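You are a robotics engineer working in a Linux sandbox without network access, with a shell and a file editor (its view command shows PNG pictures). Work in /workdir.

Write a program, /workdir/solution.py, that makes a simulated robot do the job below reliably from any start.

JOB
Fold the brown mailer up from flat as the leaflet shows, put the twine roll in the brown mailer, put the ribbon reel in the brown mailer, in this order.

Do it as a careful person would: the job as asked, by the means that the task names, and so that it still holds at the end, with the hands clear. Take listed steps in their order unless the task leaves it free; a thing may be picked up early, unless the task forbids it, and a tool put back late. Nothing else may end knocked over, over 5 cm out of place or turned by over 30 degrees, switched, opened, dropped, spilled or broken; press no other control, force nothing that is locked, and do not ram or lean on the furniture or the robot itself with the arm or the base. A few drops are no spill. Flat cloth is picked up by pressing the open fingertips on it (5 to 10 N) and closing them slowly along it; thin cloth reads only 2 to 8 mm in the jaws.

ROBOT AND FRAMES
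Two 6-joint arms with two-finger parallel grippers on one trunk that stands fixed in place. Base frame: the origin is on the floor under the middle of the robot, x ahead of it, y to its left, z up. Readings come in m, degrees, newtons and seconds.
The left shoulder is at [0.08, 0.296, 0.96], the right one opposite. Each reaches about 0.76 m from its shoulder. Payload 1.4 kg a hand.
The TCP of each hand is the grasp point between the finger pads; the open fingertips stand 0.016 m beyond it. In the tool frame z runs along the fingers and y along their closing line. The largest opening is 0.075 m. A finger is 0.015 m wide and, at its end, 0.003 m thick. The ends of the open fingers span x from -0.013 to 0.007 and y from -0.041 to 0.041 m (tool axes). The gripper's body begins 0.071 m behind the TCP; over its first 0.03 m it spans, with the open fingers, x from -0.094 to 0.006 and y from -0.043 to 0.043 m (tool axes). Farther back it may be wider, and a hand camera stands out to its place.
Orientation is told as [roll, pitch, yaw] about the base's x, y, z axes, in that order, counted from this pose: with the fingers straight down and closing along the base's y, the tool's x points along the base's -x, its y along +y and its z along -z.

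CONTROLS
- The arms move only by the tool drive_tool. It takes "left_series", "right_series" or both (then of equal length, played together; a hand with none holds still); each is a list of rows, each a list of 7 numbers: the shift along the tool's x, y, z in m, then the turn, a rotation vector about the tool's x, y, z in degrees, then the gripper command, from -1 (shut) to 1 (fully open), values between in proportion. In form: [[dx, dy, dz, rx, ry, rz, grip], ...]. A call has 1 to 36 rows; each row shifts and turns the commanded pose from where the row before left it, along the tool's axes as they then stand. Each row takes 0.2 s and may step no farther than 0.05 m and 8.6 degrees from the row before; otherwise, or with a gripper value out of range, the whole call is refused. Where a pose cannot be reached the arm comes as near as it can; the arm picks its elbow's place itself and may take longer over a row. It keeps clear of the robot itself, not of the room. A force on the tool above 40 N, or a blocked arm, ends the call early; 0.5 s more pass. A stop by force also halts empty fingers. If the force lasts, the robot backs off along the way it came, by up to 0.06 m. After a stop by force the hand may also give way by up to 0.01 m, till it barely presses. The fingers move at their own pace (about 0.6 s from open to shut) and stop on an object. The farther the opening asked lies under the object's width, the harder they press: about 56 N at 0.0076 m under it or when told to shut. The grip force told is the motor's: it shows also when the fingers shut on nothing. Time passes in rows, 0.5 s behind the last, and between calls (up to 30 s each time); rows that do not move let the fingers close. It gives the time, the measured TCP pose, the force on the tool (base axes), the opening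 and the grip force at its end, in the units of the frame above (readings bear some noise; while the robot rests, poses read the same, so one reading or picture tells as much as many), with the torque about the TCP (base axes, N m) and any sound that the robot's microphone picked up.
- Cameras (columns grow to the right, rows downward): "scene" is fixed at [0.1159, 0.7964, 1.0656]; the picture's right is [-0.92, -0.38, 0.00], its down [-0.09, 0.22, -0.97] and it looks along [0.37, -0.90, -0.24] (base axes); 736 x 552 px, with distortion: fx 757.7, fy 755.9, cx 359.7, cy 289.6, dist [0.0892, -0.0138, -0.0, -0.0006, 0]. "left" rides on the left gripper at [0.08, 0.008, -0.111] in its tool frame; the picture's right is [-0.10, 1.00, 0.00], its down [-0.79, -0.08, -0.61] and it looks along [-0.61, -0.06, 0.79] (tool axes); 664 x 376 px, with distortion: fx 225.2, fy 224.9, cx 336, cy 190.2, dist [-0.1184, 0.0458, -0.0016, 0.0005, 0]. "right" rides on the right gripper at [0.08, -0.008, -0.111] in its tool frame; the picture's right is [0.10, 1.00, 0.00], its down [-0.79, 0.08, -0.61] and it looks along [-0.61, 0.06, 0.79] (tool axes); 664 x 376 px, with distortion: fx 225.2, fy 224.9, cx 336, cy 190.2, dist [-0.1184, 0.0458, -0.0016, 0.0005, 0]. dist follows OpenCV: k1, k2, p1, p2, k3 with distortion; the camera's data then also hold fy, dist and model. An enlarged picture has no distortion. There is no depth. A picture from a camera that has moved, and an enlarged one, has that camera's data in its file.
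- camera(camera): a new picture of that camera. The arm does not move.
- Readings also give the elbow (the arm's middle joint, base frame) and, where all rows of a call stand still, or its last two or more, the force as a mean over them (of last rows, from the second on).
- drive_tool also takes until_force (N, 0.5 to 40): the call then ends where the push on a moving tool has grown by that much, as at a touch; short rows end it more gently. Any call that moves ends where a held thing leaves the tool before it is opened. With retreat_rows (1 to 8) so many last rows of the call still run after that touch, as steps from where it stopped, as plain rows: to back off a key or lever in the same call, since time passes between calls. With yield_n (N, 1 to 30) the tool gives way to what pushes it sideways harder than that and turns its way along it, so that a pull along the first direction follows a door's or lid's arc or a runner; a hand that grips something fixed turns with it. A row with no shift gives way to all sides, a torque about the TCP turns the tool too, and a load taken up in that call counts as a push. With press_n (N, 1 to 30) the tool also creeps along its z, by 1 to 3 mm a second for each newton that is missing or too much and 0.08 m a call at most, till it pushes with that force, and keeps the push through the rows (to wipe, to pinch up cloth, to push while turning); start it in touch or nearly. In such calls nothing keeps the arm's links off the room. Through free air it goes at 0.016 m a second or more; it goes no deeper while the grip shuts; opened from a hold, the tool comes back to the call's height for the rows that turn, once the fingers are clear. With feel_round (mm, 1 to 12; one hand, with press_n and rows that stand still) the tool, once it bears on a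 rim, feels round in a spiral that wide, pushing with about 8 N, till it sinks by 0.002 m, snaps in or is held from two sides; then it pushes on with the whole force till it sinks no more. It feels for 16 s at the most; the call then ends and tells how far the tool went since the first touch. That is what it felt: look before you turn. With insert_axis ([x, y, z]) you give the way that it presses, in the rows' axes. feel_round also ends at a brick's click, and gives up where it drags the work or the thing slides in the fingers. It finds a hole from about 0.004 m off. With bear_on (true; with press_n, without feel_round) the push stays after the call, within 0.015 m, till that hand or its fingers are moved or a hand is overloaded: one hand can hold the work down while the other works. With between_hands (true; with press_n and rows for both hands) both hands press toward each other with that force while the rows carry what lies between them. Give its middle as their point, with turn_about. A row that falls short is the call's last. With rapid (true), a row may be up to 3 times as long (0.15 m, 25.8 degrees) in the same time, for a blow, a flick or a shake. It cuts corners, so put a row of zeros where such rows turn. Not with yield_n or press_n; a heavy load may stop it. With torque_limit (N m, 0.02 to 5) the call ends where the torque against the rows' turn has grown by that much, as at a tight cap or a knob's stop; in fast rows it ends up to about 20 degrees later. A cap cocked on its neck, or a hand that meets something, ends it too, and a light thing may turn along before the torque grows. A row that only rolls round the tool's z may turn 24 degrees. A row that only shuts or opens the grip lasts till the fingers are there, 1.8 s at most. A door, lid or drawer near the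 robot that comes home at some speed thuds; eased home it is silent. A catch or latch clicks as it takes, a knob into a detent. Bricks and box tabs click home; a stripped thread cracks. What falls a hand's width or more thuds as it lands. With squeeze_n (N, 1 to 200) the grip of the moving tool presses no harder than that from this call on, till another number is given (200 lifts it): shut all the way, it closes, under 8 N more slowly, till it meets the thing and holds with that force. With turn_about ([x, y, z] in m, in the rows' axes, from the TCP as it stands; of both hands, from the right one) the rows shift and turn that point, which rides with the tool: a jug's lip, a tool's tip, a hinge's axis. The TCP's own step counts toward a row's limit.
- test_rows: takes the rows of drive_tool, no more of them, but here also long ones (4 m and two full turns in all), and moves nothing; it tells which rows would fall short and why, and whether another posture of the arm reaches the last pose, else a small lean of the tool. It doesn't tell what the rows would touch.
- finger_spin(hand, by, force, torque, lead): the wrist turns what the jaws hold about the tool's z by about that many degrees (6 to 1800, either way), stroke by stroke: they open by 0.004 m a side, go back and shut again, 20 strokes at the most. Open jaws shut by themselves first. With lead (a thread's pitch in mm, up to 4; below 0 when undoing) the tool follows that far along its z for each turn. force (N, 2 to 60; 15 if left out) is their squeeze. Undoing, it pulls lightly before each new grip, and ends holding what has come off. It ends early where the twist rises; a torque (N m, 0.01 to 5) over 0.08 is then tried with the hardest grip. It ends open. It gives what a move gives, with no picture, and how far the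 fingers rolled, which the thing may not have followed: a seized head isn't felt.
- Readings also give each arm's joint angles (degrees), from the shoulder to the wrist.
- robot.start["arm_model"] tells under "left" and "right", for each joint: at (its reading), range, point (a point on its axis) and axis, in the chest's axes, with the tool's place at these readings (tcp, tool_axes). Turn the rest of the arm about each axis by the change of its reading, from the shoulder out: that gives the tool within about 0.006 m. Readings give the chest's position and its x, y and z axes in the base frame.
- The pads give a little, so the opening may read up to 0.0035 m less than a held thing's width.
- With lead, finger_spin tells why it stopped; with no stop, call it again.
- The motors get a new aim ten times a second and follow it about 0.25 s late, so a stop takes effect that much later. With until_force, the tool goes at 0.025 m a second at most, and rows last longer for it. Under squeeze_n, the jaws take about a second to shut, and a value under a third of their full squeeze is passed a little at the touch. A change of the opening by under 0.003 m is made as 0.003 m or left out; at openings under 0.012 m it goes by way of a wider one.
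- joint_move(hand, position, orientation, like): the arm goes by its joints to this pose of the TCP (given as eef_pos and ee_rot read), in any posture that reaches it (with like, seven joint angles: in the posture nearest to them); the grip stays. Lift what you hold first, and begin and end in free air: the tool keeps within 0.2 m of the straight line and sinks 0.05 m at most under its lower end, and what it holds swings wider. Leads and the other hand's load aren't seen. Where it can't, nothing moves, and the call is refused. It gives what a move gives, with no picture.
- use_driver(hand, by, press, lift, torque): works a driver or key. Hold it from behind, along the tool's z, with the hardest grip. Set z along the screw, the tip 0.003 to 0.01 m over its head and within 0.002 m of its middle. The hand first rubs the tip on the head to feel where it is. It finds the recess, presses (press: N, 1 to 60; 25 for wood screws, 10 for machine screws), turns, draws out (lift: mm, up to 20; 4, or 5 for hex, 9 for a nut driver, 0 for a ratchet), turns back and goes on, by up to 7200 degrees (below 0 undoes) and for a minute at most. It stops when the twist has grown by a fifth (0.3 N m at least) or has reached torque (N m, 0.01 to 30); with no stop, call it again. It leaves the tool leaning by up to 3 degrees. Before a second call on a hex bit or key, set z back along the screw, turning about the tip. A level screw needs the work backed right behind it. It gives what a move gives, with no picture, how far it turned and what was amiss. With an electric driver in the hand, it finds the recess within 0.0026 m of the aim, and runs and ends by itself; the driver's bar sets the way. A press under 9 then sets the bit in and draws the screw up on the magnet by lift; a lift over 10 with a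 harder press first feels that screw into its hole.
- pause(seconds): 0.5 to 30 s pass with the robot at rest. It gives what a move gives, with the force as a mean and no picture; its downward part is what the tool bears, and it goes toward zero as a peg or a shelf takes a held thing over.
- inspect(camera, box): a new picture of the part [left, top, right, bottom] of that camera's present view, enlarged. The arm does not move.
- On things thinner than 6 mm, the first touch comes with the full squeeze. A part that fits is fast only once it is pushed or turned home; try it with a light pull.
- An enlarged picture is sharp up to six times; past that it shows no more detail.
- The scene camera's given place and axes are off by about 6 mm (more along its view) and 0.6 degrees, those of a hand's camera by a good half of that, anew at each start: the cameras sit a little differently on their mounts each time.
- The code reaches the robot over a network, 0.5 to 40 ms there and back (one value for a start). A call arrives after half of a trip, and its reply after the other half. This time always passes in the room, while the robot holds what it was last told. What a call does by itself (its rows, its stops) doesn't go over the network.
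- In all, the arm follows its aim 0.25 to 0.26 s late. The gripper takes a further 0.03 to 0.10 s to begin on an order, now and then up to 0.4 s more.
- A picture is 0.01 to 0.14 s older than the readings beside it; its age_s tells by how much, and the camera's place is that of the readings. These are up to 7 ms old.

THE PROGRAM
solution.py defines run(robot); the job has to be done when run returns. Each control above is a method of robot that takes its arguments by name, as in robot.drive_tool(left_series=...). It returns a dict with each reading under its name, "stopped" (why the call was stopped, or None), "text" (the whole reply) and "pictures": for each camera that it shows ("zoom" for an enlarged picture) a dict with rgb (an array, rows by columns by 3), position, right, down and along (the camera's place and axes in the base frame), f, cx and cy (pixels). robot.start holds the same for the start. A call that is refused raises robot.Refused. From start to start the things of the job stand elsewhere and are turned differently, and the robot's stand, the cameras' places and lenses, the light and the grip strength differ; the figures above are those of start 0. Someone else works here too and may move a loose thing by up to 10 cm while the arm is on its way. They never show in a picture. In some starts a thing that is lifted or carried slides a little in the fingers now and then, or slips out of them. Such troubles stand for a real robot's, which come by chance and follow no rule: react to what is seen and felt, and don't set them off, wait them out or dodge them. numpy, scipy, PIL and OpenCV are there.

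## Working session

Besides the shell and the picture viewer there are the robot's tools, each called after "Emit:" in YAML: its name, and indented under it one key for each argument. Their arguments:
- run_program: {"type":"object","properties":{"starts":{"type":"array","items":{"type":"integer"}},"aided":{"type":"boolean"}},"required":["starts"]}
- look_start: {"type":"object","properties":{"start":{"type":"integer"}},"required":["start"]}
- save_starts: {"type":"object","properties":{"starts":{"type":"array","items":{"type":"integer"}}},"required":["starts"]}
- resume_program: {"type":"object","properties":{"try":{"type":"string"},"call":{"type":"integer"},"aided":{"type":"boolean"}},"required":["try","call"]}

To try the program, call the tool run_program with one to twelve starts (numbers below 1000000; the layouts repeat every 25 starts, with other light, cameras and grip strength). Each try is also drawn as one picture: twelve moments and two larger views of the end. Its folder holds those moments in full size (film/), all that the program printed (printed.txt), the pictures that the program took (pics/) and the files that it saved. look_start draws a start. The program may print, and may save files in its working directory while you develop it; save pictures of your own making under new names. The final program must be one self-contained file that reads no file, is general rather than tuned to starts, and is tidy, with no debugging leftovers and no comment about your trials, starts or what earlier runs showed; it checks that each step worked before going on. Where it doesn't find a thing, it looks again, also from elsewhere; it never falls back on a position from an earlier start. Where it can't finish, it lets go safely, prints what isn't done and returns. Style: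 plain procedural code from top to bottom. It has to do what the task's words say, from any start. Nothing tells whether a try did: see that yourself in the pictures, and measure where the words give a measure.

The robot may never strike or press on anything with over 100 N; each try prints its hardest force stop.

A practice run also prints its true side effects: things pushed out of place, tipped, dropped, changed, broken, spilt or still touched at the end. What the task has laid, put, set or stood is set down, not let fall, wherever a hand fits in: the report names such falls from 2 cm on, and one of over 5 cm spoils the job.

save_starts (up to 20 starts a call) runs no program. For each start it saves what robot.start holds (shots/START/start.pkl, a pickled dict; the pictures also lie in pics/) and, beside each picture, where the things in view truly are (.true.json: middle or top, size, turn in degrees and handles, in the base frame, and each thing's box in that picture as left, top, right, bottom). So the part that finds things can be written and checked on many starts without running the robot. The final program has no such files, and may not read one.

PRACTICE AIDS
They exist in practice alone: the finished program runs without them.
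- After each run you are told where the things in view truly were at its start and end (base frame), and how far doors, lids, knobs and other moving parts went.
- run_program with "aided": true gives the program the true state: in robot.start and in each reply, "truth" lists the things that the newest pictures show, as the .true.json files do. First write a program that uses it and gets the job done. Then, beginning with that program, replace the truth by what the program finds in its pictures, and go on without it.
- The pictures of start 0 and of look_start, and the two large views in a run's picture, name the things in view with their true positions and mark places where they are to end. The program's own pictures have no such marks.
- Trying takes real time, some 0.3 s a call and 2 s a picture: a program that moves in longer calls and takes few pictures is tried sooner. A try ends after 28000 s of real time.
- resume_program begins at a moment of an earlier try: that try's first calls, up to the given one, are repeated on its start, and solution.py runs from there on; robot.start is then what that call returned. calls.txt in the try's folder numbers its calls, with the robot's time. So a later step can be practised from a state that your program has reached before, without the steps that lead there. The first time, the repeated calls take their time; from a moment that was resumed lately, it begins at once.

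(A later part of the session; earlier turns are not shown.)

```bash
cd /workdir && cat src/d_side.py src/e_job.py src/x_dbg.py
```

```text
# ---------------------------------------------------------------- the ears

def look_at_side(h, *guesses):
    hover(h, h + ' outer', (-15 * SIDE[h], -75, 95), stance(0, 0, 25, h == 'left'), *guesses)


def fold_ear(h, ear):
    """Push the front or back ear well round with a fingertip from the side, so that it rests square to its wall."""
    F, s = frame('floor'), SIDE[h]
    end, goal, R = (1, 157, stance(0, 50 * s, 40)) if ear == 'back' else (-1, 149, stance(0, 48 * s, 12))

    def point(a, force=0.):
        push = force * (0.3 + a / 110) * A(-end * cos(a), s * sin(a), 0)
        return aim(h, F, (end * (54 - 36 * sin(a)), -s * (85 + 36 * cos(a)), 24), R, push=push)

    approach(h, aim(h, F, (end * 88 + 5, -s * 171, 64), R, opening=0), 0.81)
    go(h, aim(h, F, (end * 88 + 5, -s * 121, 24), R), step=0.015)
    go(h, *[point(a, 1) for a in (0, 30, 60, 90, 110, 128)], step=0.008)
    rep('  ear 128', h, F)  # DEV
    order = goal - 8
    for _ in range(3):
        go(h, point(order, 1), step=0.006, still=1)
        x, y, _ = tip_place(h, F)
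        short = goal - np.degrees(np.arctan2(54 - end * x, -s * y - 85))
        rep(f'  ear {order:.0f} short {short:.0f}', h, F)  # DEV
        if short < 2:
            break
        order += min(short, 10)
    wait(10)
    go(h, *[point(a) for a in (130, 105, 80, 55)], step=0.008)
    go(h, aim(h, F, (end * 30, -s * 165, 55), R))
    S['folds'][f'{h} {ear} ear'] = 92
    rep(f'{h} {ear} ear', h, F)  # DEV


def fold_ears(h):
    hold(OTHER[h], frame('floor'), (-4, 34 * SIDE[h]), stance(0, -17 * SIDE[h], 33))
    look_at_side(h)
    fold_ear(h, 'back')
    fold_ear(h, 'front')


def straighten_front(h):
    """Push the front wall, which the ears have drawn outward, past upright again and ease off."""
    F, s = frame('floor'), SIDE[h]
    R = stance(0, 55 * s, 8)
    go(h, aim(h, F, (-90, -s * 150, 55), R), aim(h, F, (-90, -s * 72, 34), R), step=0.02)
    go(h, aim(h, F, (-55, -s * 72, 34), R, push=(2.5, 0, 0)), step=0.008, still=1)
    rep('  upright', h, F)  # DEV
    go(h, aim(h, F, (-82, -s * 72, 34), R), step=0.004)
    go(h, aim(h, F, (-90, -s * 150, 70), R))
    S['folds']['front'] = 82
    rep('straight', h, F)  # DEV


def clamp_ear(h):
    """Pinch a back ear, swing the back wall upright by it, and pin the mailer through the ear's lower edge."""
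    def point(wall, off, opening, force=0.):
        R = stance(0, 0, wall - 47)
        place = A(51.5 + 20.5 * cos(wall) - 33.5 * sin(wall), -85 * SIDE[h], 1.5 + 20.5 * sin(wall) + 33.5 * cos(wall))
        return aim(h, frame('floor'), place - off * R[:, 2], R, (1, 0, 16), opening, (0, 0, -force))

    for _ in range(3):
        look_at_side(h)
        start = np.clip(S['folds']['back'], 66, 80)
        approach(h, point(start, 70, 44))
        go(h, point(start, 0, 44), step=0.012, still=1)
        rep('  around', h, frame('floor'), (1, 0, 16))  # DEV
        go(h, point(start, 0, 10), step=0.003)
        go(h, point(start, 0, 0), squeeze_n=200, still=3)
        rep(f'  on ear w{width(h):.1f}', h, frame('floor'), (1, 0, 16))  # DEV
        if 1 < width(h) < 5:
            go(h, *[point(wall, 0, 0, 2) for wall in np.linspace(start, 91, 5)[1:]], step=0.005, turn=3, still=1)
            rep('  swung', h, frame('floor'), (1, 0, 16))  # DEV
            pin(h, point(91, 0, 0, 18), point(91, 0, 0), point(90, 0, 34), point(90, 70, 34))
            rep(f'clamp w{width(h):.1f}', h, frame('floor'), (1, 0, 16))  # DEV
            S['folds']['back'] = 91
            return
        go(h, point(start, 0, 44), point(start, 70, 44))
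    raise Stuck(f'the {h} back ear is not caught')


# ---------------------------------------------------------------- the side walls

def side_point(h, y, z, tilt, opening, *push):
    """The waypoint that brings the tip of the outer finger to a place beside a side wall."""
    flip = h == 'left'
    return aim(h, frame(h + ' outer'), (-8 * SIDE[h], y, z), stance(0, tilt, 28, flip),
               (1, (2 * flip - 1) * opening / 2, 16), opening, (0, *push) if push else None)


def outer_tip(h):
    """Where the tip of the outer finger is, across the side wall's crease and above the table."""
    return tip_place(h, frame(h + ' outer'), (1, -SIDE[h] * width(h) / 2, 16))[1:]


def side_way(h, *points):
    for args in points:
        go(h, side_point(h, *args), step=0.006, turn=4)
        rep(f'  {args[:2]} w{width(h):.0f} {outer_tip(h).round()}')  # DEV


def roll_top(h):
    """Slide the jaws over the inner wall and the wall's narrow top, and bend the crease behind that."""
    F, flip, lean = frame(h + ' outer'), h == 'left', 26
    approach(h, side_point(h, -130, 50, 52, 36), 0.82)
    go(h, side_point(h, -127, 14, 52, 36), still=1)
    go(h, side_point(h, -122, 6, 52, 36), step=0.004, still=1)
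    z = 6 + np.clip(6 - outer_tip(h)[1], -3, 3) * 0.7
    side_way(h, (-101, z, 52, 36), (-96, 24, 52, 36, 0, 0.7), (-76, 32, 50, 30, 0.6, 0.6))

    def point(outer, tilt, opening, depth, force):
        crease = A(0, -53.1 * cos(outer), 1.5 + 53.1 * sin(outer))
        place = crease - depth * A(0, -sin(tilt), cos(tilt)) - 1.5 * A(0, cos(tilt), sin(tilt))
        tip = toe(lean), -SIDE[h] * max(opening, 3) / 2, 16
        return aim(h, F, place, stance(0, tilt, lean, flip), tip, opening, force * A(0, sin(outer), cos(outer)))

    def depth_now():
        p = tip_place(h, F, (toe(lean), -SIDE[h] * (width(h) / 2 - 1.5), 16))
        return 53.1 - np.hypot(p[1], p[2] - 1.5)

    depth = 4
    for opening in (24, 14, 14):
        go(h, point(32, 50, opening, depth, 1), step=0.006, still=1)
        rep(f'  deep w{width(h):.1f} d{depth_now():.1f} x{depth:.1f}')  # DEV
        depth += np.clip(0.8 * (2 - depth_now()), -4, 4) * (opening < 20)
    go(h, point(32, 50, 0, depth, 0), squeeze_n=18, still=2)
    rep(f'  clamped w{width(h):.1f} d{depth_now():.1f}', h, F, (1, 0, 16))  # DEV
    for outer, tilt, force in ((22, 48, 2), (10, 45, 5), (6, 32, 6), (5, 18, 7), (4, 4, 7), (3, -8, 7), (3, -18, 7)):
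        go(h, point(outer, tilt, 0, 2, -force), step=0.008, turn=4)
        rep(f'  roll {outer} {tilt} w{width(h):.1f}', h, F, (1, 0, 16))  # DEV
    wait(4)
    go(h, point(5, -8, 0, 0, -1), point(25, -8, 0, 0, 1), point(42, -8, 0, 0, 1.5), step=0.008, still=3)
    rep(f'  lifted w{width(h):.1f}', h, F, (1, 0, 16))  # DEV
    go(h, point(28, 0, 0, 0, 0), step=0.008)
    go(h, aim(h, F, (0, -47, 38), stance(0, 0, lean, flip), (1, 0, 16), 34), step=0.008, still=1)
    go(h, aim(h, F, (0, -47, 100), stance(0, 0, lean, flip), (1, 0, 16), 34), step=0.02)
    S['folds'].update(side_state(h, 24, 52, 15))
    rep('top', h, F)  # DEV


def wall_grip(h, z, opening, force=0.):
    """The waypoint of jaws that stand astride a side wall."""
    return aim(h, frame(h + ' outer'), (-8 * SIDE[h], 3.5, z), stance(0, 0, 28, h == 'left'), (1, 0, 16), opening,
               (0, 0, -force))


def close_side(h):
    """Lift the outer wall with one finger, turn the inner wall in with the other, and squeeze its tab home."""
    clicks, z = S['clicks'], np.clip(S['folds'][h + ' outer'] / 3, 5, 12)
    go(h, side_point(h, -85, 62, 50, 75), side_point(h, -70, 22, 50, 75), still=1)
    side_way(h, (-62, z, 50, 75), (-50, z, 50, 75), (-44, 17, 50, 75, 0.5, 0.5), (-36, 28, 53, 75, 1.2, 1),
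             (-22, 37, 58, 75, 2.3, 1))
    extra = np.zeros(2)
    for z, tilt, opening, inward, down in ((39, 58, 75, 2.2, 0), (38, 56, 52, 2, 0), (37, 38, 44, 1.4, 0.5),
                                           (36, 19, 35, 0.9, 1.3), (34, 0, 27, 0.6, 2), (24, 0, 26, 0.6, 4),
                                           (14, 0, 25, 0.6, 5), (14, 0, 18, 0.6, 4)):
        side_way(h, (-2, z, tilt, opening, inward + extra[0], extra[1] - down))
        extra += np.clip(0.12 * (A(-2, z) - outer_tip(h)), -0.6, 0.6)
    for force, squeeze in ((4, 12), (10, 20), (18, 30)):
        go(h, wall_grip(h, 14, 0, force), step=0.012, still=2, squeeze_n=squeeze)
        rep(f'  down {force} w{width(h):.1f}', h, frame(h + ' outer'))  # DEV
        if S['clicks'] > clicks:
            break
    go(h, wall_grip(h, 14, 0), step=0.012, still=1)
    go(h, wall_grip(h, 16, 32), still=2)
    go(h, wall_grip(h, 90, 32), step=0.015)
    rep(f'closed {S["clicks"] - clicks}')  # DEV


def side_state(h, outer, top, inner):
    return {h + ' outer': outer, h + ' top': top, h + ' inner': inner}


def fold_side(h):
    look_at_side(h)
    roll_top(h)
    for _ in range(2):
        look_at_side(h)
        close_side(h)
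        S['folds'].update(side_state(h, 90, 81, 100))
        look_at_side(h, side_state(h, 53, 45, 65), side_state(h, 24, 52, 20))
        if S['folds'][h + ' outer'] > 75:
            return S['folds'].update(side_state(h, 90, 81, 100))
    raise Stuck(f'the tab of the {h} wall is not in its slot')


def clamp_wall(h):
    """Pinch a finished side wall, which keeps its ears in place, and pin the mailer through it."""
    go(h, wall_grip(h, 85, 34))
    go(h, wall_grip(h, 14, 34), step=0.015, still=1)
    go(h, wall_grip(h, 14, 0), squeeze_n=40, still=3)
    pin(h, wall_grip(h, 12, 0, 18), wall_grip(h, 14, 0), wall_grip(h, 14, 32), wall_grip(h, 90, 32))
    rep(f'clamp wall w{width(h):.1f}', h, frame(h + ' outer'))  # DEV


def fold_ends():
    """Both ends: the ears in, the outer walls up, the inner walls rolled over them."""
    fold_ears('right')
    retire('right')
    unpin('left')
    fold_ears('left')
    straighten_front('left')
    mark('ears')  # DEV
    clamp_ear('left')
    unpin('right')
    mark('clamped')  # DEV
    fold_side('right')
    clamp_wall('right')
    unpin('left')
    mark('right')  # DEV
    fold_side('left')
    retire('left')
    unpin('right')
    mark('left')  # DEV


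# ---------------------------------------------------------------- carrying the two things

CARRY = {'twine roll': dict(hand='left', height=24, lean=40, place=(8, 36), entry=14),
         'ribbon reel': dict(hand='right', height=11, lean=31, place=(-6, -27), entry=8)}
PAD = (-4, 0, 10)


def carry_point(name, F, place, lean, opening=None):
    """The waypoint at which the middle of the thing's foot is at this place."""
    return aim(CARRY[name]['hand'], F, A(*place) + A(0, 0, CARRY[name]['height']), stance(0, 0, lean), PAD, opening)


def above(lean):
    return A(-60 * sin(lean), 0, 60 + 60 * cos(lean))


def carry_margin(name, place, lean):
    R = stance(0, 0, lean)
    return margin(CARRY[name]['hand'], on_table(place), [((0, 0, 10), R), (above(lean) + A(0, 0, 20), R)])


def holding(name):
    return 35 < width(CARRY[name]['hand']) < 62


def sight(name, lean):
    """Look at a thing from just above it until the hand stands right for it."""
    h = CARRY[name]['hand']
    for _ in range(5):
        approach(h, carry_point(name, on_table(S['at'][name]), above(lean), lean, 75))
        score, place = spot(prepare(look(h)), name, S['at'][name])
        print('sight', name, round(score, 2), place * 1000, titem(name))  # DEV
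        if score > 0.7:
            moved, S['at'][name] = np.linalg.norm(place - S['at'][name]), place
            if moved < 0.02:
                return
        else:
            retire(h)
            find_thing(name)
    raise Stuck(f'the {name} is not found')


def pick(name, lean):
    h = CARRY[name]['hand']
    for _ in range(4):
        sight(name, lean)
        F = on_table(S['at'][name])
        if go(h, carry_point(name, F, (-8, 0, 45), lean), still=1) and go(h, carry_point(name, F, (0, 0, 0), lean),
                                                                       step=0.012, still=1):
            set_grip(h, 0, squeeze_n=15, still=4)
            rep(f'gripped {name} w{width(h):.1f} {titem(name)}', h, F, PAD)  # DEV
            if holding(name):
                return
        release(name, lean, 75)
    raise Stuck(f'the {name} could not be picked up')


def release(name, lean, opening):
    """Open the fingers and lift them off, noting the place between them as the thing's."""
    h = CARRY[name]['hand']
    S['at'][name] = tip_place(h, on_table((0, 0)), PAD)[:2] / 1000
    set_grip(h, opening, still=3)
    go(h, carry_point(name, on_table(S['at'][name]), (-8, 0, 55), lean), step=0.015)


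def set_aside(name, place):
    h = CARRY[name]['hand']
    for _ in range(4):
        lean = max((0, 15, 30), key=lambda a: min(carry_margin(name, S['at'][name], a), carry_margin(name, place, a), 12)
                   - abs(a - 15) / 10)
        pick(name, lean)
        F = on_table(place)
        if go(h, carry_point(name, on_table(S['at'][name]), (0, 0, 17), lean), carry_point(name, F, (0, 0, 17), lean),
              step=0.02):
            go(h, carry_point(name, F, (0, 0, -2), lean), step=0.006, still=1)
        release(name, lean, 75)
        sight(name, lean)
        if np.linalg.norm(S['at'][name] - place) < 0.015:
            return retire(h)
    raise Stuck(f'the {name} could not be set aside')


def make_room(now, *later):
    """Set aside whichever thing stands within the first outlines, if possible where the later ones miss it too."""
    near, back, right, left = S['edges']
    gaps = [distance_to(area(shapes)) for shapes in (now, *later)]
    x, y = GRID[..., 0], GRID[..., 1]
    for name, other in zip(THINGS, list(THINGS)[::-1]):
        if gaps[0][cell(S['at'][name])] > 0.04:
            continue
        free = (x > near + 0.05) & (x < back - 0.03) & (y > right + 0.05) & (y < left - 0.05)
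        free &= (distance_to(S['leaflet']) > 0.06) & (np.linalg.norm(GRID - S['at'][other], axis=2) > 0.13)
        cost = np.linalg.norm(GRID - S['at'][name], axis=2) + 100 * np.maximum(0.05 - gaps[0], 0)
        cost += sum(0.3 * (gap < 0.048) + 5 * np.maximum(0.056 - gap, 0) for gap in gaps)
        for place in GRID[free][np.argsort(cost[free])][:3000:5]:
            if max(carry_margin(name, place, lean) for lean in (15, 30)) > 8:
                break
        print('aside', name, S['at'][name], place, [round(float(g[cell(place)]), 3) for g in gaps])  # DEV
        if np.linalg.norm(place - S['at'][name]) > 0.02:
            set_aside(name, place)


def put_in(name):
    """Carry a thing low to the mailer's side, lift it over the wall and set it down on the floor."""
    h, lean, (x, y), entry = (CARRY[name][key] for key in ('hand', 'lean', 'place', 'entry'))
    for _ in range(4):
        look_at_side(h)
        pick(name, lean)
        F, beside = frame('floor'), -190 * SIDE[h]
        carried = go(h, carry_point(name, on_table(S['at'][name]), (0, 0, 17), lean),
                     carry_point(name, F, (x - entry, beside, 17), lean), step=0.025)
        carried = carried and go(h, carry_point(name, F, (x - entry, beside, 72), lean),
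                                 carry_point(name, F, (x - entry, y, 72), lean), step=0.02, still=1)
        rep(f'over box w{width(h):.1f} {titem(name)}', h, F, PAD)  # DEV
        if carried and holding(name):
            go(h, carry_point(name, F, (x - entry / 2, y, 30), lean), carry_point(name, F, (x, y, 10), lean), step=0.01)
            go(h, carry_point(name, F, (x, y, 1), lean), step=0.004, still=1)
            rep(f'set down w{width(h):.1f} {titem(name)}', h, F, PAD)  # DEV
            set_grip(h, 2000 * THINGS[name][0] + 8, still=3)
            go(h, carry_point(name, F, (x - entry, y, 45), lean), carry_point(name, F, (x - entry - 10, y, 85), lean),
               step=0.012)
            keep(look(h)); rep(f'put {titem(name)}')  # DEV
            return retire(h)
        release(name, lean, 75)
    raise Stuck(f'the {name} does not stay in the fingers')


# ---------------------------------------------------------------- the job

def patch(X, u, v0, v1):
    """A rectangle on the table in the axes of the mailer at X, in mm."""
    return A((-u, v0, 0), (u, v0, 0), (u, v1, 0), (-u, v1, 0)) / 1000 @ X[0].T + X[1]


def sweep(X, goal, folds):
    """What the mailer and the hand that draws it pass over."""
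    return [shape for pose in [X] + route(X, goal) for shape in footprint(pose, folds) + [patch(pose, 100, -135, -50)]]


def get_ready():
    """Calibrate, find the things, and choose where the mailer is to lie: first crosswise, then facing the robot."""
    for h in HANDS:
        jump(h, *home(h))
    if not any(calibrate() for _ in range(3)):
        raise Stuck('the flat mailer is not seen well enough')
    tX()  # DEV
    pics = []
    for h in HANDS:
        pics += [overview(h, *view) for view in OVERVIEWS[:2]]
        retire(h)
    for name in THINGS:
        if not find_thing(name, pics):
            raise Stuck(f'the {name} is not found')
    survey(pics)
    near, back, right, left = S['edges']
    x = min(np.clip(near + 0.15, 0.39, 0.46), max(back - 0.225, 0.38))
    if abs(yaw_of(S['X'])) < 90:
        S['crosswise'], S['front hand'] = flat_pose(x, min(0.02, left - 0.38), 0), 'right'
    else:
        S['crosswise'], S['front hand'] = flat_pose(x, max(-0.02, right + 0.28), 180), 'left'
    S['facing'] = flat_pose(x, np.clip((right + left) / 2, -0.02, 0.02), -90)
    print('edges', np.round(S['edges'], 3), S['X'][1], round(yaw_of(S['X'])), S['crosswise'][1], S['facing'][1])  # DEV


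def fold_mailer():
    crosswise, facing, h = S['crosswise'], S['facing'], S['front hand']
    for_walls = [patch(crosswise, 120, -240, 430)] + footprint(crosswise, {})
    for_walls += sweep(crosswise, facing, {'front': 80, 'back': 70})
    for_sides = [patch(facing, 330, -140, 110), patch(facing, 150, 0, 400), patch(facing, 700, -400, -55)]

    for _ in range(3):
        if choose_crack(HANDS, 'front', FRONT_GRASPS)[0] > 4:
            break
        nearer = flat_pose(0.42, 0, yaw_of(S['X']))
        make_room(sweep(S['X'], nearer, {}) + sweep(nearer, crosswise, {}), for_walls, for_sides)
        pull(nearer)
    make_room(sweep(S['X'], crosswise, {}), for_walls, for_sides)
    mark('room')  # DEV
    _, first, grasp = choose_crack(HANDS, 'front', FRONT_GRASPS)
    set_ajar(first, 'front', grasp, 15)
    move_mailer(HANDS, crosswise)
    make_room(for_walls, for_sides)
    mark('station')  # DEV
    raise_front(h)
    mark('front')  # DEV
    raise_back(OTHER[h])
    mark('back')  # DEV
    move_mailer([h], facing)
    make_room(for_sides)
    mark('turned')  # DEV

    for h in ('right', 'left'):
        retire(OTHER[h])
        set_ajar(h, h + ' inner', (-12 * SIDE[h], 25, h == 'left'), 13)
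    mark('ajar')  # DEV
    fold_ends()


def let_go():
    for h in HANDS:
        if h not in S['pins']:
            retire(h)
    for h in list(S['pins']):
        unpin(h)


def run(robot):
    setup(robot)
    S['robot'] = Count(robot)  # DEV
    to_do = ['fold the mailer'] + [f'put the {name} in the mailer' for name in THINGS]
    try:
        get_ready()
        mark('ready')  # DEV
        fold_mailer()
        to_do.pop(0)
        for name in THINGS:
            put_in(name)
            to_do.pop(0)
            mark(name[:5])  # DEV
        print('The mailer is folded, with the twine roll and the ribbon reel in it.')
    except (Stuck, robot.Refused) as why:
        let_go()
        print(f'Stopped, because {why}. Not done: {", ".join(to_do)}.')

import pickle, os, time
np.set_printoptions(precision=2,suppress=True,linewidth=170)
def bright(pic,k=1):
    im=pic['rgb'].astype(float); g=np.log(0.45)/np.log(max(im.mean(),10)/255); im=(255*(im/255)**min(g,1)).astype(np.uint8)
    return cv2.resize(im[:,:,::-1],None,fx=k,fy=k)
def draw(pic,X=None,ang={},k=1,edges=True):
    im=bright(pic,k)
    if 'robot' in pic:
        cs,_=cv2.findContours(cv2.resize(pic['robot'],None,fx=k,fy=k).astype(np.uint8),cv2.RETR_LIST,cv2.CHAIN_APPROX_NONE); cv2.drawContours(im,cs,-1,(0,200,0),1)
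    if X is None: return im
    T=panels(X,ang)
    for n,p in BLANK.items():
        R,t=T[n]
        for l in p['loops']:
            l=(l[:,None]+(np.roll(l,-1,0)-l)[:,None]*np.arange(6)[None,:,None]/6).reshape(-1,3)
            P=l@R.T+t; ok=in_view(pic,P,-30); q=np.round(((project(pic,P)+.5)*k-.5)*8).astype(np.int32)
            for i in range(len(q)):
                if ok[i] and ok[i-1]: cv2.line(im,tuple(map(int,q[i])),tuple(map(int,q[i-1])),(255,255,0),1,cv2.LINE_AA,3)
    if edges:
        for e in find_edges(pic,T,3)[1]: cv2.circle(im,(int((e[0]+.5)*k),int((e[1]+.5)*k)),1,(0,0,255),-1)
    return im
def mont(ims,cols=3,w=640,labels=None,path='/workdir/tmp/m1.png'):
    ims=[cv2.resize(i,(w,int(i.shape[0]*w/i.shape[1])),interpolation=cv2.INTER_AREA) for i in ims]; h=max(i.shape[0] for i in ims)
    out=np.zeros((h*((len(ims)+cols-1)//cols),w*cols,3),np.uint8)
    for k,i in enumerate(ims):
        if labels: cv2.putText(i,str(labels[k]),(4,16),0,.55,(0,255,255),2)
        out[k//cols*h:k//cols*h+i.shape[0],k%cols*w:k%cols*w+w]=i
    cv2.imwrite(path,out)
class Fake:
    def __init__(s,start): s.start=start
def shot(s):
    import json,glob
    st=pickle.load(open(f'/workdir/shots/{s}/start.pkl','rb')); setup(Fake(st)); T={}
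    for f in glob.glob(f'/workdir/shots/{s}/pics/*.true.json'):
        for t in json.load(open(f))['things']: T[t['name']]=t
    return st,T
SH={'front':'F','back':'B','lid':'lid','tuck':'tuck'}
TN={'front':'front wall','back':'back wall','lid':'lid','tuck':'tuck flap'}
for _h in HANDS:
    for _a,_b,_c in (('front ear','front ear','fe'),('back ear','back ear','be'),('wing','lid wing','w'),('outer','outer wall','o'),('top','wall top','t'),('inner','inner wall','i')):
        TN[_h+' '+_a]=_h+' '+_b; SH[_h+' '+_a]=_h[0]+_c
def truth():
    T={t['name']:t for t in (S['last'].get('truth') or [])}
    if S.get('truth'): T={t['name']:t for t in S['truth']}; S['last']['truth']=S['truth']; S['truth']=None
    return T
def tfolds():
    T=truth(); return {k:T['brown mailer '+n]['now'] for k,n in TN.items() if 'brown mailer '+n in T}
def tX():
    m=truth().get('brown mailer')
    if not m: return None
    R,t=flat_pose(*m['centre'][:2],m['yaw'])
    if 'gauge' not in S: Q=S['X'][0]@R.T; S['gauge']=(Q,S['X'][1]-Q@t)
    Q,d=S['gauge']; return Q@R,Q@t+d
def rep(tag,h=None,F=None,tip=(-4,0,16)):
    f=tfolds(); P=S.setdefault('shown',{}); s=' '.join(f'{SH[k]}{v:.0f}' for k,v in f.items() if abs(v-P.get(k,0))>1.4); P.update({k:v for k,v in f.items() if abs(v-P.get(k,0))>1.4}); e=ms=''
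    if h: F=F or S['X']; e=f" {h[0]}:{np.round(tip_place(h,F,tip)).astype(int).tolist()} f{np.round(F[0].T@S['last'][h+'_ft_force']).astype(int).tolist()}".replace(', ',',')
    X=tX()
    if X:
        m=truth()['brown mailer']; d=np.round(S['X'][0].T@(X[1]-S['X'][1])*1000+[0,0,(m['centre'][2]-.7415)*1000]).astype(int); dy=wrap(yaw_of(X)-yaw_of(S['X']))
        if np.abs(d).max()>1 or abs(dy)>1.2 or m['tilt']: ms=f"M{d.tolist()} y{dy:.0f} t{m['tilt']}".replace(', ',',')
    if ms==S.get('ms'): ms=''
    else: S['ms']=ms
    snd=[l[:80] for l in S['last']['text'].split('\n') if 'sound' in l or 'heard' in l]
    print(tag,'|',s,'|',ms,e,*snd)
def keep(pic):
    S['n']=S.get('n',0)+1
    pickle.dump((dict({k:v for k,v in pic.items() if k not in ('red','yellow','light','warm','card','robot')}),tX(),tfolds(),{k:S[k] for k in ('arm','offset','mount','cast','X','folds')}),open(f"v{S['n']:03d}.pkl",'wb'))
def cheat(cam):
    pic=look(cam); S['folds'].update(tfolds()); X=tX()
    F=fit([pic],X,S['folds'],{k:2 for k,v in S['folds'].items() if v>3},(4,4,1,.3,.3,2),(6,4,3,3))
    S['X']=flat_pose(*F['X'][1][:2],yaw_of(F['X'])); keep(pic)
    print('  seen',cam,S['X'][1][:2]*1000,round(yaw_of(S['X']),1),'vs truth',(F['X'][1]-X[1])*1000,round(wrap(yaw_of(F['X'])-yaw_of(X)),1),F['hits'],round(F['share'],2))
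class Count:
    def __init__(s,r,n=0): s.r=r; s.n=n; s.start=r.start; s.Refused=r.Refused
    def __getattr__(s,k):
        def f(**kw):
            out=getattr(s.r,k)(**kw); s.n+=1; return out
        return f
def mark(name):
    print('== MARK',name,'call',S['robot'].n,'t',S['last']['time_s'])
    pickle.dump(({k:v for k,v in S.items() if k not in ('robot','truth')},S['robot'].n),open(f'{name}.pkl','wb'))
def restore(robot,run,name):
    import glob
    D,n=pickle.load(open(glob.glob(f'/workdir/runs/{run}*/{name}.pkl')[0],'rb')); S.update(D); S['robot']=Count(robot,n)

def titem(name):
    t=truth().get(name)
    if not t or 'gauge' not in S: return ''
    Q,d=S['gauge']; return f"true{np.round((Q@A(*t['centre'])+d-[0,0,TABLE])*1000).astype(int).tolist()} tilt{t.get('tilt')}"
def told(pic,F):
    keep(pic); X=tX(); f=tfolds()
    e=f"d{np.round(F['X'][0].T@(F['X'][1]-X[1])*1000).astype(int).tolist()} y{wrap(yaw_of(F['X'])-yaw_of(X)):.1f}".replace(', ',',') if X else ''
    print(f"  SEE{S['n']}",pic['camera'],np.round(F['X'][1][:2]*1000).astype(int).tolist(),round(yaw_of(F['X'])),e,F['hits'],round(F['share'],2),' '.join(f"{SH[k]}{F['folds'][k]:.0f}"+(f"/{f[k]:.0f}" if k in f and abs(f[k]-F['folds'][k])>2.5 else '') for k in F['doubt']))
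import builtins,sys
def print(*a,**k):
    if os.environ.get('OFFLINE') or os.getcwd()=='/workdir': return builtins.print(*a,**k)
    with open('log.txt','a') as f: builtins.print(*a,**k,file=f)
    if str(a[0]).startswith(('Stopped','The mailer')): builtins.print(*a,**k)
```

```bash
cd /workdir && ls runs | tail -15; cat tmp/lg.sh; for d in runs/054_*; do echo "$d: $(grep -c '' $d/log.txt) $(grep 'MARK' $d/log.txt | awk '{printf "%s@%d ", $3, $7}')"; done; grep -h '^edges' runs/054_*/log.txt
```

```text
053_start4
053_start6
054_start0
054_start11
054_start12
054_start17
054_start19
054_start2
054_start21
054_start22
054_start24
054_start3
054_start4
054_start9
055_start4
#!/bin/bash
# lg.sh RUN FROM TO "starts" [exclude regex] [width]
for s in $4; do echo "=== $s"; sed -n "/MARK $2/,/MARK $3/p" runs/$1_start$s/log.txt | grep -v "^found\|^misfit\|MARK\|${5:-XXXX}" | sed 's/np.float64//; s/ t0//; s/|  |/|/; s/stopped in row//; s/the held thing left the tool.*/HELD/; s/  */ /g' | cut -c1-${6:-110} ; done
runs/054_start0: 34 ready@128 room@158 
runs/054_start11: 195 ready@120 room@120 station@225 front@292 back@404 turned@477 ajar@561 ears@639 
runs/054_start12: 198 ready@123 room@202 station@288 front@357 back@456 turned@509 ajar@612 ears@691 
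runs/054_start17: 193 ready@124 room@124 station@258 front@326 back@424 turned@476 ajar@577 ears@656 
runs/054_start19: 65 ready@125 room@153 
runs/054_start2: 213 ready@124 room@124 station@308 front@377 back@472 turned@547 ajar@633 ears@710 
runs/054_start21: 224 ready@128 room@159 station@401 front@467 back@581 turned@653 ajar@734 ears@810 
runs/054_start22: 191 ready@130 room@158 station@260 front@328 back@441 turned@495 ajar@580 ears@659 
runs/054_start24: 198 ready@123 room@151 station@251 front@318 back@432 turned@505 ajar@588 ears@666 
runs/054_start3: 210 ready@122 room@152 station@343 front@412 back@510 turned@565 ajar@649 ears@727 
runs/054_start4: 195 ready@135 room@179 station@283 front@352 back@467 turned@519 ajar@604 ears@683 
runs/054_start9: 55 ready@129 room@129 
edges [ 0.3   0.74 -0.35  0.47] [0.49 0.16 0.74] 172 [ 0.45 -0.02  0.74] [0.45 0.02 0.74]
edges [ 0.2   0.62 -0.4   0.35] [ 0.36 -0.08  0.74] -108 [ 0.39 -0.02  0.74] [ 0.39 -0.02  0.74]
edges [ 0.31  0.74 -0.34  0.47] [0.51 0.14 0.74] 55 [0.46 0.02 0.74] [0.46 0.02 0.74]
edges [ 0.26  0.7  -0.28  0.49] [0.49 0.07 0.74] -5 [0.41 0.02 0.74] [0.41 0.02 0.74]
edges [ 0.25  0.7  -0.31  0.45] [0.38 0.11 0.74] 49 [0.4  0.02 0.74] [0.4  0.02 0.74]
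edges [ 0.21  0.68 -0.46  0.29] [ 0.47 -0.11  0.74] -20 [ 0.39 -0.09  0.74] [ 0.39 -0.02  0.74]
edges [ 0.26  0.64 -0.41  0.34] [ 0.52 -0.15  0.74] 113 [ 0.41 -0.02  0.74] [ 0.41 -0.02  0.74]
edges [ 0.26  0.68 -0.41  0.34] [ 0.38 -0.06  0.74] -94 [ 0.41 -0.02  0.74] [ 0.41 -0.02  0.74]
edges [ 0.2   0.66 -0.31  0.44] [0.4  0.1  0.74] -170 [ 0.39 -0.02  0.74] [0.39 0.02 0.74]
edges [ 0.3   0.71 -0.41  0.35] [ 0.48 -0.02  0.74] -95 [ 0.45 -0.02  0.74] [ 0.45 -0.02  0.74]
edges [ 0.35  0.74 -0.34  0.42] [0.48 0.05 0.74] -79 [0.46 0.02 0.74] [0.46 0.02 0.74]
edges [ 0.24  0.63 -0.32  0.44] [0.4  0.02 0.74] -10 [0.39 0.02 0.74] [0.39 0.02 0.74]
```

```bash
cd /workdir && tmp/lg.sh 054 room station "0 9 19" | cut -c1-170 | head -150
```

```text
=== 0
ajar front ((12.91960264814627), 'left', (30, 0, 1))
 SEE1 left [490, 161] 172 d[1,-1,-2] y-0.3 211 0.99 
 press | l:[30,16,-3] f[-6,3,16]
 top 68.6 46.8 | F3 | l:[30,25,-6] f[5,-1,17]
cracked 68.6 | 
 SEE2 left [489, 163] 172 d[1,-2,-1] y-0.1 208 1.0 F1
 press | M[-1,2,-1] y0 l:[29,15,-4] f[0,1,18]
 top 65.0 19.9 | F6 | M[-1,-3,-1] y0 l:[27,26,-11] f[-6,3,14]
cracked 65.0 | M[0,-2,0] y0 
 SEE3 left [489, 167] 172 d[1,-2,-1] y-0.2 211 1.0 F4
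 press | M[-1,2,-1] y0 l:[30,16,-4] f[-4,2,18]
 top 65.0 40.9 | l:[29,24,-7] f[7,-2,17]
cracked 65.0 | M[-1,4,0] y0 
 SEE4 left [488, 166] 172 d[2,-2,-1] y0.0 206 1.0 F6
 press | M[-2,2,-1] y-0 l:[30,16,-4] f[-4,1,19]
 top 66.1 36.7 | F7 | M[-2,0,-1] y-0 l:[28,24,-8] f[1,-2,16]
cracked 66.1 | M[-1,2,0] y-0 
 SEE5 left [487, 166] 172 d[1,-2,-1] y0.0 207 0.99 F6
 press | M[-1,2,-1] y-0 l:[29,18,-4] f[0,2,17]
 top 62.2 40.9 | M[-2,3,-1] y-0 l:[27,17,-6] f[1,-2,14]
cracked 62.2 | M[-2,6,0] y1 
 SEE6 left [487, 162] 172 d[2,-3,-1] y-0.5 209 1.0 F7
Stopped, because the front flap does not come up. Not done: fold the mailer, put the twine roll in the mailer,
=== 9
ajar front ((12.178784824407225), 'left', (-30, 0, 0))
 SEE1 left [402, 15] -10 d[1,-4,1] y-0.1 161 0.94 
 press | M[-1,4,-1] y0 l:[-32,17,2] f[-3,5,21]
 top 64.5 37.8 | F12 | l:[-30,22,-4] f[-2,0,17]
cracked 64.5 | M[0,4,0] y0 
 SEE2 left [403, 15] -10 d[1,-4,1] y-0.1 156 0.91 F14
 press | M[-2,4,-1] y0 l:[-32,17,2] f[-2,4,19]
 top 59.5 48.2 | F43 | M[-1,4,-1] y0 l:[-30,10,0] f[-3,-1,18]
cracked 59.5 | F17 | M[0,12,0] y-1 
 SEE3 left [405, 22] -11 d[1,-4,1] y0.3 153 0.91 F19
grasp right (30, 0, 0) 8
 SEE4 right [403, 24] -10 d[-1,-3,-1] y0.5 162 1.0 F18
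 around | M[1,3,-1] y-1 r:[28,-28,2] f[-2,0,2]
pinched 0.0 | F19 | M[2,15,0] y0 r:[30,-1,37] f[-3,-2,0]
let go | F16 | M[3,13,0] y0 
 SEE5 right [405, 35] -9 d[-3,-2,-1] y0.5 165 0.99 F17
grasp right (30, 0, 0) 8
 SEE6 right [406, 34] -9 d[-2,-2,-1] y0.5 170 1.0 F16
 around | M[2,2,-1] y-0 r:[28,-28,2] f[-2,-2,2]
pinched 0.0 | M[2,15,0] y-0 r:[31,0,39] f[-2,-3,0]
let go | F14 | M[3,12,0] y-0 
 SEE7 right [408, 45] -9 d[-2,-2,-1] y0.6 167 1.0 F14
grasp right (30, 0, 0) 8
 SEE8 right [408, 45] -9 d[-2,-1,-1] y0.5 167 0.99 F13
 around | M[2,1,-1] y-1 r:[27,-29,2] f[-1,0,1]
pinched 0.0 | M[2,14,0] y-1 r:[29,0,40] f[-2,-3,0]
let go | M[3,12,0] y-2 
 SEE9 right [411, 55] -10 d[-1,-2,-1] y0.5 172 1.0 F14
grasp right (-30, 0, 0) 8
 SEE10 right [411, 56] -10 d[-1,-1,0] y0.5 220 1.0 F12
 around | r:[-32,-30,3] f[-2,0,2]
pinched 0.7 | F16 | M[2,16,0] y-0 r:[-30,0,41] f[-1,-1,1]
let go | F14 | M[2,14,0] y-0 
 SEE11 right [413, 68] -10 d[-3,-1,0] y0.4 214 0.99 F13
 SEE12 right [414, 68] -10 d[-2,-1,0] y0.4 213 1.0 F12
grasp right (-30, 0, 0) 8
 SEE13 right [414, 68] -10 d[-2,-1,0] y0.4 211 1.0 F12
 around | M[2,1,-1] y-0 r:[-32,-29,3] f[-2,-2,2]
pinched 0.0 | M[2,10,0] y-0 r:[-31,-1,41] f[-1,-2,0]
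let go | M[2,9,0] y-0 
 SEE14 right [415, 77] -11 d[-2,0,0] y-0.1 213 0.98 F12
grasp right (-30, 0, 0) 8
 SEE15 right [416, 77] -11 d[-2,0,0] y-0.1 213 0.98 F12
 around | M[2,0,0] y0 r:[-32,-31,3] f[-3,-5,1]
pinched 0.0 | M[4,9,0] y-1 r:[-30,-1,42] f[-2,-4,0]
let go | M[4,8,0] y-1 
 SEE16 right [418, 84] -12 d[-2,-1,0] y-0.2 215 0.98 F12
Stopped, because the mailer could not be moved to where both hands reach it. Not done: fold the mailer, put th
=== 19
ajar front ((12.898556638541375), 'left', (-30, 0, 1))
 SEE1 left [377, 112] 48 d[-2,-2,-1] y-0.9 116 0.72 
 press | M[2,2,-1] y1 l:[-31,16,2] f[0,4,17]
CUT 7 (left hand): the arm was blocked (hand on something o []
 top 54.0 27.2 | F3 | M[1,3,0] y1 l:[-31,5,3] f[0,0,0]
cracked 54.0 | M[1,15,0] y-0 
 SEE2 left [369, 122] 47 d[1,-2,-1] y-1.0 116 0.76 F8/3
 SEE3 left [368, 122] 47 d[1,-2,-1] y-1.0 121 0.77 F8/3
 press | M[-1,2,0] y1 l:[-33,17,2] f[-1,5,20]
 top 56.0 31.6 | F4 | l:[-37,19,-6] f[0,-5,13]
cracked 56.0 | M[0,8,0] y0 
 SEE4 left [364, 126] 46 d[0,-2,-1] y-0.9 116 0.74 F11/4
 press | M[0,2,0] y1 l:[-32,17,2] f[-1,8,20]
CUT 7 (left hand): the arm was blocked (hand on something o []
 top 54.4 25.6 | M[0,-2,0] y1 l:[-30,11,0] f[1,0,2]
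cracked 54.4 | M[0,10,0] y-0 
 SEE5 left [359, 132] 46 d[1,-2,-1] y-0.7 122 0.8 F14/4
grasp left (-60, 0, 0) 8
 SEE6 left [357, 132] 46 d[0,-1,0] y-0.4 150 0.85 F5
 around | l:[-60,-33,3] f[0,9,4]
pinched 0.0 | M[-1,6,0] y0 l:[-60,3,44] f[0,-2,-1]
let go | 
 SEE7 left [354, 135] 46 d[1,-1,0] y-0.4 151 0.84 F3
grasp left (-60, 0, 0) 8
 SEE8 left [354, 136] 46 d[1,-1,0] y-0.4 148 0.82 F3
 around | l:[-60,-37,4] f[0,1,2]
pinched 0.0 | F3 | M[-1,5,0] y-1 l:[-60,2,46] f[0,-2,-1]
let go | 
 SEE9 left [351, 138] 46 d[0,-1,0] y0.5 151 0.86 F2
grasp left (-60, 0, 0) 8
 SEE10 left [351, 138] 46 d[0,-1,0] y0.4 154 0.84 F2
 around | M[0,1,1] y-0 t1 l:[-58,-45,4] f[0,0,3]
pinched 0.0 | M[-2,4,0] y-0 l:[-59,2,48] f[0,-2,0]
let go | 
 SEE11 left [347, 139] 45 d[0,-1,0] y-0.4 150 0.84 F2
grasp left (-60, 0, 0) 8
 SEE12 left [347, 139] 45 d[0,-1,0] y-0.6 148 0.82 F2
 around | M[0,1,1] y1 t2 l:[-58,-45,4] f[0,1,1]
pinched 0.0 | l:[-59,3,48] f[0,-3,0]
let go | 
 SEE13 left [349, 139] 44 d[0,-1,0] y-0.2 152 0.83 F2
grasp left (-60, 0, 0) 8
 SEE14 left [349, 139] 44 d[0,-1,0] y-0.2 154 0.83 F2
 around | M[0,1,0] y0 t1 l:[-58,-43,4] f[0,0,2]
pinched 0.0 | M[-1,3,0] y-1 l:[-60,4,49] f[0,-2,-1]
let go | 
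 SEE15 left [346, 141] 43 d[0,0,0] y0.1 155 0.84 F1
grasp left (-60, 0, 0) 8
 SEE16 left [346, 140] 43 d[0,-1,0] y-0.0 155 0.83 F2
 around | l:[-58,-43,5] f[0,-3,1]
pinched 0.0 | M[0,4,0] y-1 l:[-59,3,48] f[1,-2,-1]
let go | 
 SEE17 left [344, 143] 42 d[0,0,0] y-0.0 150 0.83 F2
Stopped, because the mailer could not be moved to where both hands reach it. Not done: fold the mailer, put th
```

```bash
cd /workdir && for d in runs/054_*; do echo "== $d"; grep -A1 '^ajar\|^  top [0-9]\|^cracked\|MARK' $d/log.txt | grep '^ajar\|^  top [0-9]\|^cracked\|MARK' | sed 's/np.float64//' | awk '/^ajar/{printf "\n  %s %s%s%s%s ", $2,$4,$5,$6,$7} /MARK turned/{printf "\n  inner "} /^  top/{printf "[%s>%s %s", $2,$3,($5=="|"?"":$5)} /^cracked/{printf " %s] ", ($4=="|"?"":$4)}'; echo; done
```

```text
== runs/054_start0

  front 'left',(30,0,1)) 
  front 'left',(30,0,1)) [68.6>46.8 F3 ] [65.0>19.9 F6 ] [65.0>40.9  ] [66.1>36.7 F7 ] [62.2>40.9  ] 
== runs/054_start11

  front 'right',(30,0,1)) 
  front 'right',(30,0,1)) [66.5>50.5 F13 ] [64.8>48.8 F41 F20] 
  tuck 'right',(0,0,0)) [62.8>43.5 tuck6 ] [63.3>50.0 tuck39 tuck20] 
  inner [61.7>52.2 rt11 rt1] [60.7>51.0 rt4 rt0] [64.5>53.0 lt11 lt1] [61.7>51.5 lt4 lt1] 
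== runs/054_start12

  front 'left',(-30,0,0)) 
  front 'right',(-30,12,0)) 
  front 'right',(-30,12,0)) [70.5>54.6 F15 ] [67.1>56.4 F52 F23] 
  tuck 'left',(0,0,1)) [66.8>57.7 tuck42 tuck17] 
  inner [64.5>57.7 rt14 F80] [62.9>54.6 rt10 rt1] [62.4>50.4 rt6 rt0] [65.8>51.7 lt5 lt0] [66.0>55.4 lt9 lt1] 
== runs/054_start17

  front 'left',(-30,12,0)) 
  front 'left',(-30,12,0)) [62.6>53.9 F30 F12] [63.4>53.0 F46 F20] 
  tuck 'left',(0,0,1)) [69.1>56.0 tuck17 ] 
  inner [63.1>54.4 rt13 rt1] [60.2>51.4 rt8 rt1] [62.2>50.4 rt7 rt0] [66.2>59.5 lt14 lt1] [66.5>56.3 lt9 lt1] 
== runs/054_start19

  front 'left',(-30,0,1)) 
  front 'left',(-30,0,1)) [54.0>27.2 F3 ] [56.0>31.6 F4 ] [54.4>25.6  ] 
== runs/054_start2

  front 'right',(-30,0,0)) 
  front 'right',(-30,0,0)) [66.4>36.1  ] [64.1>44.5 F5 ] [63.8>17.6 F11 ] [63.8>53.2 F20 ] 
  tuck 'left',(0,0,1)) [66.4>53.2 tuck40 tuck17] 
  inner [63.3>52.4 rt8 rt1] [61.3>51.8 rt8 rt1] [63.6>53.5 lt14 lt1] [60.2>51.8 lt9 lt0] 
== runs/054_start21

  front 'left',(-30,0,0)) 
  front 'left',(60,12,1)) 
  front 'left',(60,12,1)) [63.6>38.9 F3 ] [65.5>54.9 F38 F14] [55.2>47.9 F48 F20] 
  tuck 'right',(0,0,0)) [66.9>47.0 tuck12 ] [61.9>50.1 tuck52 tuck22] 
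  inner [62.4>48.4 rt3 rt-1] [60.2>51.0 rt5 rt0] [61.3>51.8 lt6 lt1] [60.2>50.4 lt4 lt0] 
== runs/054_start22

  front 'right',(30,0,1)) 
  front 'right',(30,0,1)) [64.2>49.1 F13 ] [62.7>48.1 F44 F20] 
  tuck 'right',(0,0,0)) [66.2>52.0 tuck15 ] [63.1>51.3 tuck56 tuck25] 
  inner [62.0>52.4 rt8 rt1] [56.6>51.7 rt5 rt1] [57.2>52.2 lt7 lt1] [60.3>51.2 lt5 lt1] 
== runs/054_start24

  front 'left',(30,0,1)) 
  front 'left',(30,0,1)) [63.6>54.4 F13 ] [62.6>48.6 F42 F21] 
  tuck 'right',(0,0,0)) [66.6>55.4 tuck21 tuck16] [62.9>50.0 tuck57 tuck26] 
  inner [60.2>52.0 rt9 rt1] [58.5>53.4 rt4 rt1] [60.9>52.4 lt10 lt1] [58.5>51.0 lt4 lt0] 
== runs/054_start3

  front 'right',(30,25,1)) 
  front 'right',(30,25,1)) [61.0>36.2 F8 ] [59.2>50.5 F42 F17] 
  tuck 'right',(0,0,0)) [69.0>60.0 tuck43 tuck17] 
  inner [66.3>51.7 rt6 rt0] [64.3>54.5 rt10 rt1] [62.5>55.5 lt14 lt1] [66.0>54.5 lt4 lt0] 
== runs/054_start4

  front 'left',(-60,12,0)) 
  front 'left',(-60,12,0)) [64.1>54.7 F36 F13] [62.6>47.8 F48 F21] 
  tuck 'left',(0,0,1)) [66.7>53.3 tuck14 ] [64.8>46.3 tuck48 tuck22] 
  inner [62.6>52.1 rt6 rt0] [60.0>50.9 rt4 rt1] [58.3>52.6 lt8 lt1] [55.2>46.8 li43 li17] 
== runs/054_start9

  front 'left',(-30,0,0)) 
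  front 'left',(-30,0,0)) [64.5>37.8 F12 ] [59.5>48.2 F43 F17] 
```

```bash
cd /workdir && tmp/lg.sh 054 ready room "12 21" XXXX 150; sed -n 1,60p tmp/fake.py; cat mk.sh; cat tmp/L.py; cat tmp/e_ends.py | head -30
```

```text
=== 12
ajar front (-104.45, 'left', (-30, 0, 0))
aside twine roll [0.55 0.34] [0.64 0.36] [0.058, 0.056, 0.07]
sight twine roll 0.89 [554.93 335.63] true[552, 331, 19] tilt0
gripped twine roll w48.9 true[552, 335, 19] tilt0 | l:[0,0,26] f[-1,0,1]
sight twine roll 1.0 [637.95 363.66] true[633, 359, 19] tilt0
aside ribbon reel [ 0.56 -0.11] [ 0.64 -0.18] [0.102, 0.056, 0.056]
sight ribbon reel 1.0 [ 567.74 -123.29] true[572, -122, 10] tilt0
gripped ribbon reel w52.5 true[572, -120, 10] tilt0 | r:[-1,1,11] f[0,0,0]
sight ribbon reel 1.0 [ 636.1 -181.65] true[640, -180, 10] tilt0
 SEE1 left [510, 139] 55 d[1,-1,0] y-0.0 191 1.03 
pulled | M[-119,-8,-1] y-5 l:[5,0,8] f[0,4,5]
 SEE2 left [449, 34] 50 d[-3,-2,1] y-0.1 183 1.02 
ajar front ((10.016870458243256), 'right', (-30, 12, 0))
=== 21
ajar front (-104.45, 'left', (-30, 0, 0))
 SEE1 right [526, -147] 113 d[-1,-1,0] y0.1 185 1.0 
pulled | M[116,19,-1] y5 r:[4,-1,7] f[0,-3,5]
 SEE2 right [463, -46] 119 d[2,-1,1] y0.6 198 1.01 
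ajar front ((8.836804683740473), 'left', (60, 12, 1))
import os,sys; os.environ['OFFLINE']='1'
exec(open('tmp/L.py').read())
import glob,json,time,io,contextlib
class Refused(Exception): pass
class Kin:
    Refused=Refused
    def __init__(s,start):
        s.start=start; s.r={k:v for k,v in start.items() if k!='pictures'}; s.r.update(text='',stopped=None); s.cmd={}; s.t=0; s.bad=[]; s.calls=0
    def upd(s,h,p,R):
        s.cmd[h]=p,R; q,m=inverse(h,p,R)
        if m<0: s.bad.append((h,round(m),np.round(q).tolist(),np.round(p,2).tolist(),[f.function for f in __import__('inspect').stack()[2:9] if f.function not in ('f','drive','go','drive_tool','<lambda>')][:3]))
        s.r[h+'_eef_pos']=p; s.r[h+'_ee_rot']=Rotation.from_matrix(R@DOWN).as_euler('xyz',degrees=True); s.r[h+'_joint angles']=np.insert(q,2,0)
    def out(s): s.r['time_s']=s.t; s.calls+=1; return dict(s.r)
    def drive_tool(s,**kw):
        for h in HANDS:
            rows=kw.get(h+'_series')
            if not rows: continue
            assert len(rows)<=36
            p,R=s.cmd.get(h) or reading(h)
            for r in rows:
                assert np.linalg.norm(r[:3])<=.05 and np.linalg.norm(r[3:6])<=8.6 and -1<=r[6]<=1,r
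                p=p+R@r[:3]; R=R@rot(*r[3:6])
            s.upd(h,p,R); w=(r[6]+1)*37.5; fn=[f.function for f in __import__('inspect').stack()]
            if w<1: w=60 if 'crack' in fn else 9 if 'close_side' in fn else 50 if {'put_in','set_aside'}&set(fn) else 2.7
            s.r[h+'_width']=w/1000; s.t+=.2*len(rows)+.5
        return s.out()
    def joint_move(s,hand,position,orientation):
        s.upd(hand,A(*position),Rotation.from_euler('xyz',orientation,degrees=True).as_matrix()@DOWN); s.t+=2; return s.out()
    def pause(s,seconds): s.t+=seconds; return s.out()
def load(f):
    pic,X,folds,D=pickle.load(open(f,'rb')); S.update(D); read_colours(pic); pic['robot']=robot_mask(pic); return prepare(pic)
real_survey=survey; real_prepare=prepare
def one(n,verbose=False):
    global calibrate,overview_,find_thing,survey,observe,look,prepare,spot,keep,mark,rep,tX,titem
    st,T=shot(n); m=T['brown mailer']; items={k:A(*T[k]['centre'][:2]) for k in THINGS if k in T}
    prepare=real_prepare
    if os.path.exists(f'runs/053_start{n}/items.pkl'):
        S['at']=items; real_survey([load(f'runs/053_start{n}/v{k:03d}.pkl') for k in (2,3,4,5)]); edges,leaf=S['edges'],S['leaflet']
    else:
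        c=(items['twine roll'][1]+items['ribbon reel'][1])/2; b=max(.66,max(p[:,0].max() for p in footprint(flat_pose(*m['centre'][:2],m['yaw']),{}))+.02,items['twine roll'][0]+.06,items['ribbon reel'][0]+.06)
        edges=(b-.42,b,c-.375,c+.375); leaf=(GRID[...,0]>b)&(abs(GRID[...,1]-c)<.22)
    def calibrate(): S['X']=flat_pose(*m['centre'][:2],m['yaw']); return True
    def find_thing(name,pics=()): S['at'].setdefault(name,items[name]); return True
    def survey(pics): S['edges'],S['leaflet']=edges,leaf
    def observe(h,*g): K.t+=1; return 0
    look=lambda h:None; prepare=lambda p:p; spot=lambda pic,name,near:(1,near); keep=lambda p:None; rep=lambda *a:None; tX=lambda:None; titem=lambda n:''
    marks=[]; mark=lambda name:marks.append((name,round(K.t)))
    K=Kin(st); buf=io.StringIO(); t0=time.process_time()
    with contextlib.redirect_stdout(buf): run(K)
    L=buf.getvalue().split('\n')
    print(f'#{n}',m['centre'][:2],m['yaw'],np.round(edges,2),'t',round(K.t),'calls',K.calls,'cpu',round(time.process_time()-t0),L[-2][:70] if 'Stopped' in L[-2] else '')
    for l in L:
        if l.startswith(('aside','grasp','ajar front','ajar tuck')) and verbose: print('    ',l)
    if verbose: print(marks)
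    seen=set()
    for b in K.bad:
        key=(b[0],tuple(b[4]))
        if key not in seen: seen.add(key); print('   BAD',*b)
for n in eval(sys.argv[1]): one(n,len(sys.argv)>2)
#!/bin/bash
cat /workdir/src/[a-x]_*.py $1 > /workdir/solution.py
import glob as _g
for _f in sorted(_g.glob('/workdir/src/[a-x]_*.py')): exec(compile(open(_f).read(),_f,'exec'))

def run(robot):
    import glob
    setup(robot)
    p=np.array(robot.start['right_eef_pos']); best=None
    for f in glob.glob('/workdir/runs/054_start*/ajar.pkl'):
        D,n=pickle.load(open(f,'rb')); d=abs(D['last']['time_s']-robot.start['time_s'])
        if best is None or d<best[0]: best=d,f.split('/')[-2]
    restore(robot,best[1],'ajar'); S['pins']={}; print('restored',best)
    try:
        retire('right'); fold_ends()
        for name in THINGS: put_in(name); mark(name[:5])
        print('The mailer is done')
    except (Stuck, robot.Refused) as why:
        let_go(); print('Stopped',why)
```

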